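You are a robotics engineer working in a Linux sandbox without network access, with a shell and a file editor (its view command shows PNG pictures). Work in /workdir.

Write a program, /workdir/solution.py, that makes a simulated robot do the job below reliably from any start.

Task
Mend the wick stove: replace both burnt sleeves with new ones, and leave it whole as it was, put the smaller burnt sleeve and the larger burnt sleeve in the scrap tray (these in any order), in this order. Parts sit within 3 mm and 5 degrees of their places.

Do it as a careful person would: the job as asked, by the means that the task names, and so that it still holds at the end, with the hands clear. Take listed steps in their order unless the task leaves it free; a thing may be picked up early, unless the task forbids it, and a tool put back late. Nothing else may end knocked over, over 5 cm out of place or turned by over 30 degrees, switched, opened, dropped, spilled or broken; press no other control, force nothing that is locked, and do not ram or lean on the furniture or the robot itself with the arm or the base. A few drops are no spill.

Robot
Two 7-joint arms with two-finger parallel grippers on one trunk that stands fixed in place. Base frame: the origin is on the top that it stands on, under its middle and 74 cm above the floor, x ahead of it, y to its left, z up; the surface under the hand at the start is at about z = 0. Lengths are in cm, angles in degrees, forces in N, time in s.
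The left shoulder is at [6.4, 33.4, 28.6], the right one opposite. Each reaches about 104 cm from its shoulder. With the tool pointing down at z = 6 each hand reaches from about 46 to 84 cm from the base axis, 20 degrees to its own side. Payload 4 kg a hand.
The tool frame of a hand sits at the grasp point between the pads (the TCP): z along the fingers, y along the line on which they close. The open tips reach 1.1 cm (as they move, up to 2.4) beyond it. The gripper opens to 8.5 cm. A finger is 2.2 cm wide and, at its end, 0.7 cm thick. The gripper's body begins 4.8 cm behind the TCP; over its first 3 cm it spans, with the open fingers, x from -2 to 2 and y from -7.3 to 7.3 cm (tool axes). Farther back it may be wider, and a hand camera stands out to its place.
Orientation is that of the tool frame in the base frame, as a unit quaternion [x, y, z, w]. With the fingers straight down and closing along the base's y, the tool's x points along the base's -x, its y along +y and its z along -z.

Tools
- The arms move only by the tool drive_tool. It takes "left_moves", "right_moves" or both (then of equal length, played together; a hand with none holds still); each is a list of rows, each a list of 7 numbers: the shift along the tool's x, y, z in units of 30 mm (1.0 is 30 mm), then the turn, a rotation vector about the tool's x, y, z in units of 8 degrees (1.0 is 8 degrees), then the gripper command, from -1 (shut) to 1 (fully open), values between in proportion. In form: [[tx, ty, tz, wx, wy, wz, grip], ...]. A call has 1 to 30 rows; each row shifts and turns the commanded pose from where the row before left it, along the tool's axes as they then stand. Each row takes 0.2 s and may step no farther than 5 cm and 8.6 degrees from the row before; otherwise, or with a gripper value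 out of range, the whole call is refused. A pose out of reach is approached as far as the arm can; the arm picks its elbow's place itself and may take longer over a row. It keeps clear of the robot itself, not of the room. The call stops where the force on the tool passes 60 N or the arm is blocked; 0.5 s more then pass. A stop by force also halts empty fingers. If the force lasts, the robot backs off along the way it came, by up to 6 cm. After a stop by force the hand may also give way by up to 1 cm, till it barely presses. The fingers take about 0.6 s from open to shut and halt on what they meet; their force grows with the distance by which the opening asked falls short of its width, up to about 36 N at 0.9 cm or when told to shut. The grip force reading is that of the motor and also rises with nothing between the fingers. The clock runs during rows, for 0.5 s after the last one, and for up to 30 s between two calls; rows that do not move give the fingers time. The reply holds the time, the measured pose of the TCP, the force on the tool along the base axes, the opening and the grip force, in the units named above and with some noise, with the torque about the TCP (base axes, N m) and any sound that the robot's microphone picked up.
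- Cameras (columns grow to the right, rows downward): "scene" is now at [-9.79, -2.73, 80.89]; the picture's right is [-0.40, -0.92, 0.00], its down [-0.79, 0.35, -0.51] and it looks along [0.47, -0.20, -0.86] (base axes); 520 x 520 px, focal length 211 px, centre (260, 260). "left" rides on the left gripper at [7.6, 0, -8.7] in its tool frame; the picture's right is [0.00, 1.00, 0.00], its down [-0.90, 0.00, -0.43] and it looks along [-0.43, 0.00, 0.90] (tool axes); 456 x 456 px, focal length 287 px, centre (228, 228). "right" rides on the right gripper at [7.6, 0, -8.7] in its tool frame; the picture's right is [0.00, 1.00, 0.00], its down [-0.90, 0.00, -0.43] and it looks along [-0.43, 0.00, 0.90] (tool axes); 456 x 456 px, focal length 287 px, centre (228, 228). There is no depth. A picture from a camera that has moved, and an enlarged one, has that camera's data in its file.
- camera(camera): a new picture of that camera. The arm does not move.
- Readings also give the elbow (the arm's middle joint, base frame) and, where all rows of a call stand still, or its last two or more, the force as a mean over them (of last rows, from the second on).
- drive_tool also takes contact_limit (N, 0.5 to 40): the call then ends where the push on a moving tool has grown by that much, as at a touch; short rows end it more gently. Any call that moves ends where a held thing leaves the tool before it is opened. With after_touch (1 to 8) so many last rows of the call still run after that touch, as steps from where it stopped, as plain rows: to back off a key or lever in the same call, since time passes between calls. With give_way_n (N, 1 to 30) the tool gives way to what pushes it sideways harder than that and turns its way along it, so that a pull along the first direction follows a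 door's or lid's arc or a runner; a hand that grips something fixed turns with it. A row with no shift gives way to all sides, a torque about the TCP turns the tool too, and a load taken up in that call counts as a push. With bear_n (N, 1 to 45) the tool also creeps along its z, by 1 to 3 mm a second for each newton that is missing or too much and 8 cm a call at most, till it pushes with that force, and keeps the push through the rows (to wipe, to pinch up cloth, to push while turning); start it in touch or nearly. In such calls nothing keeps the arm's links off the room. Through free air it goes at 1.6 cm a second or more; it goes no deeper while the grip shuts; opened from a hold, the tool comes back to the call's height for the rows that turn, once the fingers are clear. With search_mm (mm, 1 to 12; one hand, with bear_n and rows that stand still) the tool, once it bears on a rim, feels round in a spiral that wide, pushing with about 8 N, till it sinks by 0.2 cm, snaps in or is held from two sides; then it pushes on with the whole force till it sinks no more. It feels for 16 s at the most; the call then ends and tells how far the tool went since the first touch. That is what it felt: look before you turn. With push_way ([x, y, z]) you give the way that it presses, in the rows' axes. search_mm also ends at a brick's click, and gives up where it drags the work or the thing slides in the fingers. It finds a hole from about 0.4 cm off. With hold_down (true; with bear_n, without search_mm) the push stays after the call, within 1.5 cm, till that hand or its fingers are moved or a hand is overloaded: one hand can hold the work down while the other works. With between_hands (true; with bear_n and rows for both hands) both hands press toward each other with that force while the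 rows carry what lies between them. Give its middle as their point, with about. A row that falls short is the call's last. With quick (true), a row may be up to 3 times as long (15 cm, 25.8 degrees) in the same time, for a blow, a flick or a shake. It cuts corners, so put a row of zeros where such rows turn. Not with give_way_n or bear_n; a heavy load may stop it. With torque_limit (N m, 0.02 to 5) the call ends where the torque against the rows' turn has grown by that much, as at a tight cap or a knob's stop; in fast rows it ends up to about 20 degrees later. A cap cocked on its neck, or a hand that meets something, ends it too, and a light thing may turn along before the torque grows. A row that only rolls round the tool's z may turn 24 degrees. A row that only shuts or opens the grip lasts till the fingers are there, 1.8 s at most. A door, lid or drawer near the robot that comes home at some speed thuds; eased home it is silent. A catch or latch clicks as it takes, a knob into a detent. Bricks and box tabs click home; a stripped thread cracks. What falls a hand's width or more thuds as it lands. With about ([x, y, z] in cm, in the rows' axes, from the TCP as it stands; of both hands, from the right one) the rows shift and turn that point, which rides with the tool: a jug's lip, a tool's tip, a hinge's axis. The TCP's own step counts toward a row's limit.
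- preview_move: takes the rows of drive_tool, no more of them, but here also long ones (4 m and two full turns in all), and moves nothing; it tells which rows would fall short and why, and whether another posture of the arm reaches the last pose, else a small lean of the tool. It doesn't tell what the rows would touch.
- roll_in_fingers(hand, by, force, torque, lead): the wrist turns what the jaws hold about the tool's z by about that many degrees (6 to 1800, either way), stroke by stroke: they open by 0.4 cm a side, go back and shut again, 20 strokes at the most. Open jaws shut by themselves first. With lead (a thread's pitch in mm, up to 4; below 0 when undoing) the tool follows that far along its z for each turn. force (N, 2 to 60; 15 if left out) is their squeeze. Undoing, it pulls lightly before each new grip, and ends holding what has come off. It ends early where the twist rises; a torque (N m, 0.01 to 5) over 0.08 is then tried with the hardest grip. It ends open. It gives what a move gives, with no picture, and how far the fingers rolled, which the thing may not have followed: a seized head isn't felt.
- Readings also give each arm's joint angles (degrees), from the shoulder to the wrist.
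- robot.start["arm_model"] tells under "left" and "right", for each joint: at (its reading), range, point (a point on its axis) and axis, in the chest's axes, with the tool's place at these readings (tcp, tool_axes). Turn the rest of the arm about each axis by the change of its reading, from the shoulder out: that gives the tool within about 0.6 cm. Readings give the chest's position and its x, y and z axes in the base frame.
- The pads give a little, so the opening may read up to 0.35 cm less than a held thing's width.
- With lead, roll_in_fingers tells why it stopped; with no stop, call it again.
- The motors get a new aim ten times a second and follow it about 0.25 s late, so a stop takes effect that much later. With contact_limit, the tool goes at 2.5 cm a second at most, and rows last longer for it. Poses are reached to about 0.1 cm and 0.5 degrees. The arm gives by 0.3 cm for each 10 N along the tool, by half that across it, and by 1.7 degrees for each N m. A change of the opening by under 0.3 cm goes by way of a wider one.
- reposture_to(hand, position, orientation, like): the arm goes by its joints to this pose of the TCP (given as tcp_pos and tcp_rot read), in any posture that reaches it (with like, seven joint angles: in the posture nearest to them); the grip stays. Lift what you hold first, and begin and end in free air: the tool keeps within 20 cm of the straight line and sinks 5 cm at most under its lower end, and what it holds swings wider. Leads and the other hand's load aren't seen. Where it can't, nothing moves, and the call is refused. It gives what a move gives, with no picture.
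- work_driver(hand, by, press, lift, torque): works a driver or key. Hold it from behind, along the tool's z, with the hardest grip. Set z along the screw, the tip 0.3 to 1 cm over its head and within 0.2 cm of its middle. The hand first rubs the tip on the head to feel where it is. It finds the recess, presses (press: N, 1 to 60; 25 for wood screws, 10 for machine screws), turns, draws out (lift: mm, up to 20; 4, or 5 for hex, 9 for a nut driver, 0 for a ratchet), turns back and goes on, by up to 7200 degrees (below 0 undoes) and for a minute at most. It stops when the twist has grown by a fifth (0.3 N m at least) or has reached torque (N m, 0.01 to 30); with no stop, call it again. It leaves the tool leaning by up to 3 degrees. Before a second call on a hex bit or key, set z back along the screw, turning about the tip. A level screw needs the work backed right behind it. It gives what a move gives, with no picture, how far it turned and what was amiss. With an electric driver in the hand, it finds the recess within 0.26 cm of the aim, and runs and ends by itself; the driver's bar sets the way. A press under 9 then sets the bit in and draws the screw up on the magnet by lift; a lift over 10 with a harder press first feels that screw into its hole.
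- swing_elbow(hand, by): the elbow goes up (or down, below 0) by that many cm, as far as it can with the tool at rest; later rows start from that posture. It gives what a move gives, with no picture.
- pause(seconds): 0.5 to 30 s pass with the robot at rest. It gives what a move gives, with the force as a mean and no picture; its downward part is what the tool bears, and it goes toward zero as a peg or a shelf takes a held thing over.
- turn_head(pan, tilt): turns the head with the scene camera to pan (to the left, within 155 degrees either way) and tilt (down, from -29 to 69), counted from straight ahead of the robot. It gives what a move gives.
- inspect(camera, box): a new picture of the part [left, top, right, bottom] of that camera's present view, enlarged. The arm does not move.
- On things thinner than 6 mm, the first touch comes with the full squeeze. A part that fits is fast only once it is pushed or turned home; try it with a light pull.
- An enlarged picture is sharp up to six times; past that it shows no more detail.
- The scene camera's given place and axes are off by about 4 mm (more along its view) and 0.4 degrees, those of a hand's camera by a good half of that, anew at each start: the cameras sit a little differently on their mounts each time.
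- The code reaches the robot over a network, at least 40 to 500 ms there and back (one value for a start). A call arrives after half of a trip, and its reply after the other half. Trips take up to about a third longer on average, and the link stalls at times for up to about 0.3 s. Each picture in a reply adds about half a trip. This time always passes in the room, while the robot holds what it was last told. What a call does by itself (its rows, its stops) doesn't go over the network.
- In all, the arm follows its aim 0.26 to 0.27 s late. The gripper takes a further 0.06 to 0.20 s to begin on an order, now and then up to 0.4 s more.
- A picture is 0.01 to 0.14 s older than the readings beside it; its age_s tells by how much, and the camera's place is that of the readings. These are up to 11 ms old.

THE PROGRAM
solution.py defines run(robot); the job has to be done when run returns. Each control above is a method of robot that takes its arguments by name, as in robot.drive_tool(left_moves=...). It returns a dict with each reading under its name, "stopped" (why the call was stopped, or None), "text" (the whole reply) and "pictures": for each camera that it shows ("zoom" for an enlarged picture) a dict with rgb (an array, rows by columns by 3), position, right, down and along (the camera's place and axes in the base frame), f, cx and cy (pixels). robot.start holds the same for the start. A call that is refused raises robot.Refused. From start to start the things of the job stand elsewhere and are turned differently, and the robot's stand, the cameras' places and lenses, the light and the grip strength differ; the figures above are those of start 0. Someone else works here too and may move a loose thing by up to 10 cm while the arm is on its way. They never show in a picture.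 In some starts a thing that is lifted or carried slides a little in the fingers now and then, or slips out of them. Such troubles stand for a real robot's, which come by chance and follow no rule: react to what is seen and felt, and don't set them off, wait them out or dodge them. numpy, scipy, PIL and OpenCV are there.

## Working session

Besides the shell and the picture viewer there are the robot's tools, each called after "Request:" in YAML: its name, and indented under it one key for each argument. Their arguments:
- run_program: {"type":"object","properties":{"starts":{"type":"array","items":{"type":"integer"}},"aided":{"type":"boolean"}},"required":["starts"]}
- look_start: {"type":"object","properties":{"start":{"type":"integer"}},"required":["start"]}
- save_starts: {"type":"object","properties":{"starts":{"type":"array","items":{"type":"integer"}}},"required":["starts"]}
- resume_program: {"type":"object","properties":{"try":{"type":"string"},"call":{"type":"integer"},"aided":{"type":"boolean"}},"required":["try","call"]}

Start 0 reads:
clock: 0.0
left_tcp_pos: [36.91, -7.28, 34.37]
left_tcp_rot: [0.0, 1.0, -0.001, 0.0]
left_force: [-0.5, -0.2, -0.4]
left_wrist_torque: [0.02, 0.01, 0.01]
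left_finger_gap: 8.53
left_gripper_force: 0.3
left_joint angles: [45.8, 28.0, -12.0, 63.5, 5.6, 89.0, 123.5]
left_elbow: [20.28, 19.14, 65.8]
right_tcp_pos: [43.26, -45.38, 39.13]
right_tcp_rot: [0.0, 1.0, 0.0, 0.0]
right_force: [-1.0, 0.5, -0.6]
right_wrist_torque: [0.04, -0.03, 0.03]
right_finger_gap: 8.54
right_gripper_force: 0.1
right_joint angles: [23.3, 13.9, 56.0, 80.4, -11.6, 91.6, -148.4]
right_elbow: [16.28, -29.37, 69.16]
chest position: [-0.0, -0.01, 28.56]
chest axes: [[1.0, 0.0, 0.0], [0.0, 1.0, 0.0], [0.0, 0.0, 1.0]]
head pan, tilt: [-23.7, 59.5]
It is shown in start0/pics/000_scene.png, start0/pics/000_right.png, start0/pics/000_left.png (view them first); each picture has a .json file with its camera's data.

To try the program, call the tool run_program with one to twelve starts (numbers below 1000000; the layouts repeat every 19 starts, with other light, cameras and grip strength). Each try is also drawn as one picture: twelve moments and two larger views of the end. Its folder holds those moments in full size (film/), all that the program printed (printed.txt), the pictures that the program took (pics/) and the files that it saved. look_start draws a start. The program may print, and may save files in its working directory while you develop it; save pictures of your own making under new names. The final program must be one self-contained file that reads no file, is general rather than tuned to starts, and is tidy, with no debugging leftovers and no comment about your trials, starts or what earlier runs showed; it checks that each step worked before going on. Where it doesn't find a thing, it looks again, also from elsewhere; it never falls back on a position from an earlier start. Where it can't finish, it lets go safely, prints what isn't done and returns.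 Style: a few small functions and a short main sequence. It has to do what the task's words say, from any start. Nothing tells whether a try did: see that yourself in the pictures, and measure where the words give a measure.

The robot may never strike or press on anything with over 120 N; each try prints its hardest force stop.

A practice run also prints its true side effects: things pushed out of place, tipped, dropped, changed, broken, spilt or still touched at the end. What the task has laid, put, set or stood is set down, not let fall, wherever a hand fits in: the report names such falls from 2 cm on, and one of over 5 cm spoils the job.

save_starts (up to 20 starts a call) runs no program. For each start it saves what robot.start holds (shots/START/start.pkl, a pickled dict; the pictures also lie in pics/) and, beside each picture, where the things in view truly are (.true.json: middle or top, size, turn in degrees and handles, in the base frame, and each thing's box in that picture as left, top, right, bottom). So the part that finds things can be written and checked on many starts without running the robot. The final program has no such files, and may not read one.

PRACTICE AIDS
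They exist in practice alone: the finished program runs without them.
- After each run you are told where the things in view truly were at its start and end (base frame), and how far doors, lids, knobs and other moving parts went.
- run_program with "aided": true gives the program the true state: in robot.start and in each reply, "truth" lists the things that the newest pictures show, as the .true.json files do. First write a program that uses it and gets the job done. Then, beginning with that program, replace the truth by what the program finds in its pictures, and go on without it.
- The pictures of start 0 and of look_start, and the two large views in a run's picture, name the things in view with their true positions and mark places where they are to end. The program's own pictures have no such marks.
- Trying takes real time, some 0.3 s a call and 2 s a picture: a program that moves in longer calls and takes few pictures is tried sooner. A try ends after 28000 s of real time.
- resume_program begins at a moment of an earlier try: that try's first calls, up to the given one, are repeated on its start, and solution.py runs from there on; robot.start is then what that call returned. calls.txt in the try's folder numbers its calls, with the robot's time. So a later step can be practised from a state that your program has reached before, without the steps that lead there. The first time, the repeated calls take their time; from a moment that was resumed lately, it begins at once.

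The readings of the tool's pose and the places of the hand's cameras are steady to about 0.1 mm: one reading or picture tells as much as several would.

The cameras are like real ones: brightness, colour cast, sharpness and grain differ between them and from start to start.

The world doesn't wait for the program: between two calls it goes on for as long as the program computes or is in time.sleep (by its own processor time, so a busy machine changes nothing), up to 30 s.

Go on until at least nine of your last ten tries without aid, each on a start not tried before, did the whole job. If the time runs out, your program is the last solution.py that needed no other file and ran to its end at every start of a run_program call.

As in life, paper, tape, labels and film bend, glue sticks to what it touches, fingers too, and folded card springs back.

```bash
cd /workdir; ls -laR . | head -50; cat start0/pics/*.json; nproc; free -g
```

```text
.:
total 16
drwxr-xr-x  4 agent agent 4096 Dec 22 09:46 .
drwxr-xr-x 22 root  root  4096 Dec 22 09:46 ..
drwxr-xr-x  2 agent agent 4096 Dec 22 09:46 pics
drwxr-xr-x  3 agent agent 4096 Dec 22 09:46 start0

./pics:
total 8
drwxr-xr-x 2 agent agent 4096 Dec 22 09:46 .
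drwxr-xr-x 4 agent agent 4096 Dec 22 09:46 ..

./start0:
total 12
drwxr-xr-x 3 agent agent 4096 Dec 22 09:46 .
drwxr-xr-x 4 agent agent 4096 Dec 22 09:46 ..
drwxr-xr-x 2 agent agent 4096 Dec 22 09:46 pics

./start0/pics:
total 908
drwxr-xr-x 2 agent agent   4096 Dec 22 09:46 .
drwxr-xr-x 3 agent agent   4096 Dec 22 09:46 ..
-rw-r--r-- 1 agent agent    192 Jan  1  1970 000_left.json
-rw-r--r-- 1 agent agent 292105 Jan  1  1970 000_left.png
-rw-r--r-- 1 agent agent    193 Jan  1  1970 000_right.json
-rw-r--r-- 1 agent agent 246922 Jan  1  1970 000_right.png
-rw-r--r-- 1 agent agent    196 Jan  1  1970 000_scene.json
-rw-r--r-- 1 agent agent 361763 Jan  1  1970 000_scene.png
{"position": [29.44, -7.34, 43.07], "right": [-0.0004, 1.0, -0.0017], "down": [0.9024, 0.0012, 0.431], "along": [0.431, -0.0014, -0.9024], "f": 286.8, "cx": 228.0, "cy": 228.0, "age_s": 0.024}{"position": [35.67, -45.39, 47.81], "right": [-0.0008, 1.0, 0.0003], "down": [0.9023, 0.0005, 0.4312], "along": [0.4312, 0.0005, -0.9023], "f": 286.8, "cx": 228.0, "cy": 228.0, "age_s": 0.028}{"position": [-9.79, -2.73, 80.89], "right": [-0.4016, -0.9158, 0.0], "down": [-0.7889, 0.3459, -0.5078], "along": [0.4651, -0.2039, -0.8615], "f": 210.9, "cx": 260.0, "cy": 260.0, "age_s": 0.043}2
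               total        used        free      shared  buff/cache   available
Mem:               3           0           3           0           0           3
Swap:              0           0           0
```

View /workdir/start0/pics/000_scene.png

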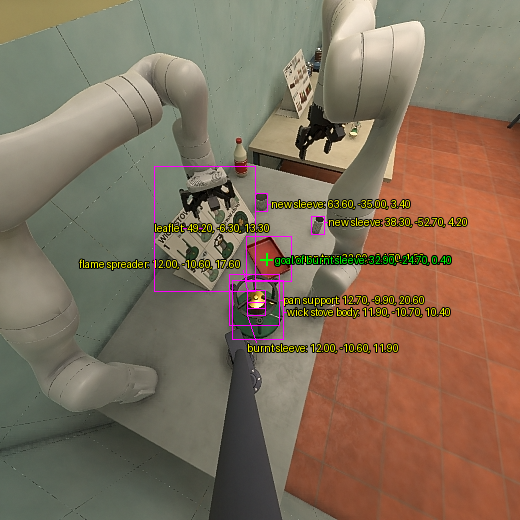

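View /workdir/start0/pics/000_right.png

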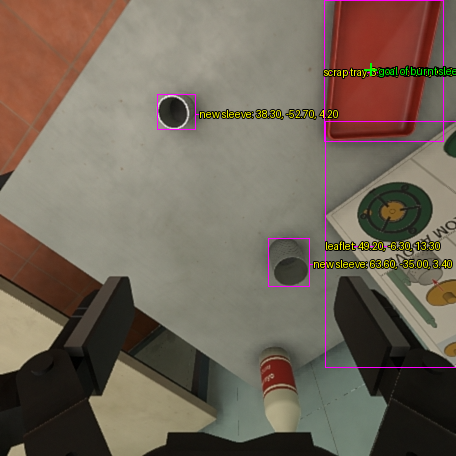

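View /workdir/start0/pics/000_left.png

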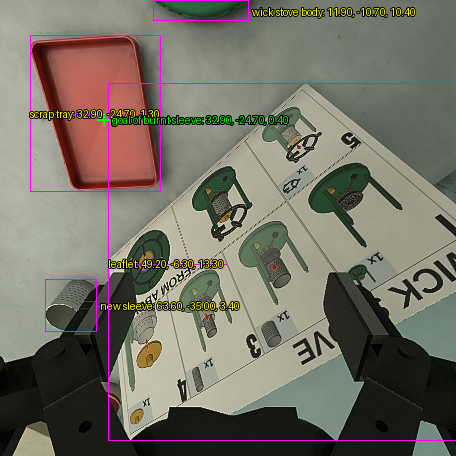

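Request:
save_starts:
  starts: [0,1,2,3,4,5,6,7,8,9,10,11,12,13,14,15,16,17,18]

```text
shots/0: start.pkl, pics/000_scene.true.json, pics/000_right.true.json, pics/000_left.true.json
shots/1: start.pkl, pics/000_scene.true.json, pics/000_right.true.json, pics/000_left.true.json
shots/2: start.pkl, pics/000_scene.true.json, pics/000_right.true.json, pics/000_left.true.json
shots/3: start.pkl, pics/000_scene.true.json, pics/000_right.true.json, pics/000_left.true.json
shots/4: start.pkl, pics/000_scene.true.json, pics/000_right.true.json, pics/000_left.true.json
shots/5: start.pkl, pics/000_scene.true.json, pics/000_right.true.json, pics/000_left.true.json
shots/6: start.pkl, pics/000_scene.true.json, pics/000_right.true.json, pics/000_left.true.json
shots/7: start.pkl, pics/000_scene.true.json, pics/000_right.true.json, pics/000_left.true.json
shots/8: start.pkl, pics/000_scene.true.json, pics/000_right.true.json, pics/000_left.true.json
shots/9: start.pkl, pics/000_scene.true.json, pics/000_right.true.json, pics/000_left.true.json
shots/10: start.pkl, pics/000_scene.true.json, pics/000_right.true.json, pics/000_left.true.json
shots/11: start.pkl, pics/000_scene.true.json, pics/000_right.true.json, pics/000_left.true.json
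shots/12: start.pkl, pics/000_scene.true.json, pics/000_right.true.json, pics/000_left.true.json
shots/13: start.pkl, pics/000_scene.true.json, pics/000_right.true.json, pics/000_left.true.json
shots/14: start.pkl, pics/000_scene.true.json, pics/000_right.true.json, pics/000_left.true.json
shots/15: start.pkl, pics/000_scene.true.json, pics/000_right.true.json, pics/000_left.true.json
shots/16: start.pkl, pics/000_scene.true.json, pics/000_right.true.json, pics/000_left.true.json
shots/17: start.pkl, pics/000_scene.true.json, pics/000_right.true.json, pics/000_left.true.json
shots/18: start.pkl, pics/000_scene.true.json, pics/000_right.true.json, pics/000_left.true.json
```

```bash
cd /workdir; ls shots/0/pics; cat shots/0/pics/*.true.json; python3 -c "
import pickle
d=pickle.load(open('shots/0/start.pkl','rb'))
for k,v in d.items():
    if k=='pictures':
        for c,p in v.items(): print(c,{a:(b.shape if a=='rgb' else b) for a,b in p.items()})
    else: print(k,repr(v))
"; python3 -c "import cv2,scipy,numpy,sys;print(cv2.__version__,scipy.__version__,numpy.__version__,sys.version)"; pip list 2>/dev/null
```

```text
000_left.json
000_left.png
000_left.true.json
000_right.json
000_right.png
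000_right.true.json
000_scene.json
000_scene.png
000_scene.true.json
{"time_s": 0.0, "things": [{"name": "new sleeve", "centre": [63.6, -35.0, 3.4], "size": [6.0, 6.0, 6.8], "yaw": 158.0, "tilt": 0, "foot_top_z": [0.0, 6.8], "box": [45, 279, 96, 331]}, {"name": "new sleeve", "centre": [38.3, -52.7, 4.2], "size": [4.0, 4.0, 8.4], "yaw": 116.0, "tilt": 0, "foot_top_z": [0.0, 8.4]}, {"name": "flame spreader", "centre": [12.0, -10.6, 17.6], "size": [5.8, 5.8, 2.7], "yaw": -45.0, "tilt": 0, "foot_top_z": [16.2, 18.9]}, {"name": "pan support", "centre": [12.7, -9.9, 20.6], "size": [15.5, 15.8, 2.0], "yaw": -45.0, "tilt": 0, "foot_top_z": [19.6, 21.6]}, {"name": "burnt sleeve", "centre": [12.0, -10.6, 11.9], "size": [6.0, 6.0, 6.8], "yaw": -45.0, "tilt": 0, "foot_top_z": [8.5, 15.3]}, {"name": "stove scrap", "top": [32.9, -24.7, 0.4], "size": [18.4, 12.4], "yaw": -177.0}, {"name": "leaflet", "centre": [49.2, -6.3, 13.3], "size": [42.0, 19.3, 26.5], "yaw": -48.0, "tilt": 0, "foot_top_z": [0.0, 26.5], "box": [108, 83, 456, 440]}, {"name": "scrap tray", "centre": [32.9, -24.7, 1.3], "size": [19.0, 13.0, 2.6], "yaw": -177.0, "tilt": 0, "foot_top_z": [0.0, 2.6], "box": [30, 35, 160, 191]}, {"name": "wick stove body", "centre": [11.9, -10.7, 10.4], "size": [18.4, 18.8, 20.8], "yaw": -45.0, "tilt": 0, "foot_top_z": [0.0, 20.8], "box": [153, 0, 248, 20]}]}{"time_s": 0.0, "things": [{"name": "new sleeve", "centre": [63.6, -35.0, 3.4], "size": [6.0, 6.0, 6.8], "yaw": 158.0, "tilt": 0, "foot_top_z": [0.0, 6.8], "box": [268, 238, 309, 286]}, {"name": "new sleeve", "centre": [38.3, -52.7, 4.2], "size": [4.0, 4.0, 8.4], "yaw": 116.0, "tilt": 0, "foot_top_z": [0.0, 8.4], "box": [157, 94, 195, 129]}, {"name": "flame spreader", "centre": [12.0, -10.6, 17.6], "size": [5.8, 5.8, 2.7], "yaw": -45.0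, "tilt": 0, "foot_top_z": [16.2, 18.9]}, {"name": "pan support", "centre": [12.7, -9.9, 20.6], "size": [15.5, 15.8, 2.0], "yaw": -45.0, "tilt": 0, "foot_top_z": [19.6, 21.6]}, {"name": "burnt sleeve", "centre": [12.0, -10.6, 11.9], "size": [6.0, 6.0, 6.8], "yaw": -45.0, "tilt": 0, "foot_top_z": [8.5, 15.3]}, {"name": "stove scrap", "top": [32.9, -24.7, 0.4], "size": [18.4, 12.4], "yaw": -177.0}, {"name": "leaflet", "centre": [49.2, -6.3, 13.3], "size": [42.0, 19.3, 26.5], "yaw": -48.0, "tilt": 0, "foot_top_z": [0.0, 26.5], "box": [325, 121, 456, 367]}, {"name": "scrap tray", "centre": [32.9, -24.7, 1.3], "size": [19.0, 13.0, 2.6], "yaw": -177.0, "tilt": 0, "foot_top_z": [0.0, 2.6], "box": [324, 0, 443, 141]}, {"name": "wick stove body", "centre": [11.9, -10.7, 10.4], "size": [18.4, 18.8, 20.8], "yaw": -45.0, "tilt": 0, "foot_top_z": [0.0, 20.8]}]}{"time_s": 0.0, "things": [{"name": "new sleeve", "centre": [63.6, -35.0, 3.4], "size": [6.0, 6.0, 6.8], "yaw": 158.0, "tilt": 0, "foot_top_z": [0.0, 6.8], "box": [255, 193, 267, 211]}, {"name": "new sleeve", "centre": [38.3, -52.7, 4.2], "size": [4.0, 4.0, 8.4], "yaw": 116.0, "tilt": 0, "foot_top_z": [0.0, 8.4], "box": [311, 216, 324, 234]}, {"name": "flame spreader", "centre": [12.0, -10.6, 17.6], "size": [5.8, 5.8, 2.7], "yaw": -45.0, "tilt": 0, "foot_top_z": [16.2, 18.9], "box": [247, 290, 265, 308]}, {"name": "pan support", "centre": [12.7, -9.9, 20.6], "size": [15.5, 15.8, 2.0], "yaw": -45.0, "tilt": 0, "foot_top_z": [19.6, 21.6], "box": [229, 274, 279, 325]}, {"name": "burnt sleeve", "centre": [12.0, -10.6, 11.9], "size": [6.0, 6.0, 6.8], "yaw": -45.0, "tilt": 0, "foot_top_z": [8.5, 15.3], "box": [247, 302, 265, 315]}, {"name": "stove scrap", "top": [32.9, -24.7, 0.4], "size": [18.4, 12.4], "yaw": -177.0}, {"name": "leaflet",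 "centre": [49.2, -6.3, 13.3], "size": [42.0, 19.3, 26.5], "yaw": -48.0, "tilt": 0, "foot_top_z": [0.0, 26.5], "box": [154, 166, 255, 291]}, {"name": "scrap tray", "centre": [32.9, -24.7, 1.3], "size": [19.0, 13.0, 2.6], "yaw": -177.0, "tilt": 0, "foot_top_z": [0.0, 2.6], "box": [246, 236, 291, 281]}, {"name": "wick stove body", "centre": [11.9, -10.7, 10.4], "size": [18.4, 18.8, 20.8], "yaw": -45.0, "tilt": 0, "foot_top_z": [0.0, 20.8], "box": [232, 280, 283, 339]}]}stopped None
text 'clock: 0.0\nleft_tcp_pos: [36.91, -7.28, 34.37]\nleft_tcp_rot: [0.0, 1.0, -0.001, 0.0]\nleft_force: [-0.5, -0.2, -0.4]\nleft_wrist_torque: [0.02, 0.01, 0.01]\nleft_finger_gap: 8.53\nleft_gripper_force: 0.3\nleft_joint angles: [45.8, 28.0, -12.0, 63.5, 5.6, 89.0, 123.5]\nleft_elbow: [20.28, 19.14, 65.8]\nright_tcp_pos: [43.26, -45.38, 39.13]\nright_tcp_rot: [0.0, 1.0, 0.0, 0.0]\nright_force: [-1.0, 0.5, -0.6]\nright_wrist_torque: [0.04, -0.03, 0.03]\nright_finger_gap: 8.54\nright_gripper_force: 0.1\nright_joint angles: [23.3, 13.9, 56.0, 80.4, -11.6, 91.6, -148.4]\nright_elbow: [16.28, -29.37, 69.16]\nchest position: [-0.0, -0.01, 28.56]\nchest axes: [[1.0, 0.0, 0.0], [0.0, 1.0, 0.0], [0.0, 0.0, 1.0]]\nhead pan, tilt: [-23.7, 59.5]'
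clock 0.0
left_tcp_pos [36.91, -7.28, 34.37]
left_tcp_rot [0.0, 1.0, -0.001, 0.0]
left_force [-0.5, -0.2, -0.4]
left_wrist_torque [0.02, 0.01, 0.01]
left_finger_gap 8.53
left_gripper_force 0.3
left_joint angles [45.8, 28.0, -12.0, 63.5, 5.6, 89.0, 123.5]
left_elbow [20.28, 19.14, 65.8]
right_tcp_pos [43.26, -45.38, 39.13]
right_tcp_rot [0.0, 1.0, 0.0, 0.0]
right_force [-1.0, 0.5, -0.6]
right_wrist_torque [0.04, -0.03, 0.03]
right_finger_gap 8.54
right_gripper_force 0.1
right_joint angles [23.3, 13.9, 56.0, 80.4, -11.6, 91.6, -148.4]
right_elbow [16.28, -29.37, 69.16]
chest position [-0.0, -0.01, 28.56]
chest axes [[1.0, 0.0, 0.0], [0.0, 1.0, 0.0], [0.0, 0.0, 1.0]]
head pan, tilt [-23.7, 59.5]
scene {'position': array([-9.79, -2.73, 80.89]), 'right': array([-0.4016, -0.9158,  0.    ]), 'down': array([-0.7889,  0.3459, -0.5078]), 'along': array([ 0.4651, -0.2039, -0.8615]), 'f': 210.9, 'cx': 260.0, 'cy': 260.0, 'age_s': 0.043, 'rgb': (520, 520, 3)}
right {'position': array([ 35.67, -45.39,  47.81]), 'right': array([-8.e-04,  1.e+00,  3.e-04]), 'down': array([9.023e-01, 5.000e-04, 4.312e-01]), 'along': array([ 4.312e-01,  5.000e-04, -9.023e-01]), 'f': 286.8, 'cx': 228.0, 'cy': 228.0, 'age_s': 0.028, 'rgb': (456, 456, 3)}
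left {'position': array([29.44, -7.34, 43.07]), 'right': array([-4.0e-04,  1.0e+00, -1.7e-03]), 'down': array([0.9024, 0.0012, 0.431 ]), 'along': array([ 0.431 , -0.0014, -0.9024]), 'f': 286.8, 'cx': 228.0, 'cy': 228.0, 'age_s': 0.024, 'rgb': (456, 456, 3)}
arm_model {'left': {'at': [45.77, 27.99, -11.97, 63.48, 5.57, 88.97, 123.52], 'range': [[-175.0, 175.0], [-126.0, 126.0], [-175.0, 175.0], [2.0, 145.0], [-175.0, 175.0], [-117.0, 117.0], [-175.0, 175.0]], 'point': [[6.0, 33.0, -12.83], [6.39, 33.37, 0.0], [13.73, 26.75, 18.58], [20.09, 19.32, 37.22], [31.07, 1.6, 36.94], [36.91, -7.24, 36.76], [36.91, -7.27, 20.02]], 'axis': [[0.0, 0.0, -1.0], [0.7165, 0.6976, 0.0], [0.3274, -0.3363, 0.883], [0.8287, 0.5512, -0.0973], [0.5524, -0.8334, -0.0166], [0.8335, 0.5525, -0.0002], [0.0006, -0.0013, -1.0]], 'slides': [False, False, False, False, False, False, False], 'tcp': [36.92, -7.29, 5.81], 'tool_axes': [[-1.0, -0.0002, -0.0006], [-0.0002, 1.0, -0.0013], [0.0006, -0.0013, -1.0]]}, 'right': {'at': [23.33, 13.94, 55.99, 80.39, -11.57, 91.65, -148.44], 'range': [[-175.0, 175.0], [-126.0, 126.0], [-175.0, 175.0], [2.0, 145.0], [-175.0, 175.0], [-117.0, 117.0], [-175.0, 175.0]], 'point': [[6.0, -33.0, -12.83], [6.21, -33.49, 0.0], [11.12, -32.07, 20.42], [16.1, -29.53, 40.71], [34.19, -39.9, 41.19], [43.23, -45.42, 41.5], [43.25, -45.39, 24.76]], 'axis': [[0.0, 0.0, 1.0], [-0.3959, 0.9183, 0.0], [-0.2213, -0.0954, -0.9705], [0.5173, 0.8322, -0.1997], [-0.8521, 0.5226, -0.0291], [0.5228, 0.8524, 0.0008], [-0.0008, -0.0005, 1.0]], 'slides': [False, False, False, False, False, False, False], 'tcp': [43.26, -45.39, 10.55], 'tool_axes': [[-1.0, -0.0007, -0.0008], [-0.0007, 1.0, 0.0005], [0.0008, 0.0005, -1.0]]}}
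4.12.0 1.16.1 2.3.5 3.13.15 (main, Aug  5 2026, 12:25:43) [GCC 15.3.0]
```

```bash
cd /workdir; python3 -c "
from PIL import Image
for k in range(0,19,6):
    W=Image.new('RGB',(1560,1040))
    for i in range(6):
        if k+i<19: W.paste(Image.open(f'shots/{k+i}/pics/000_scene.png'),((i%3)*520,(i//3)*520))
    W.save(f'/tmp/m{k}.png')
"
```

```text
(no output)
```

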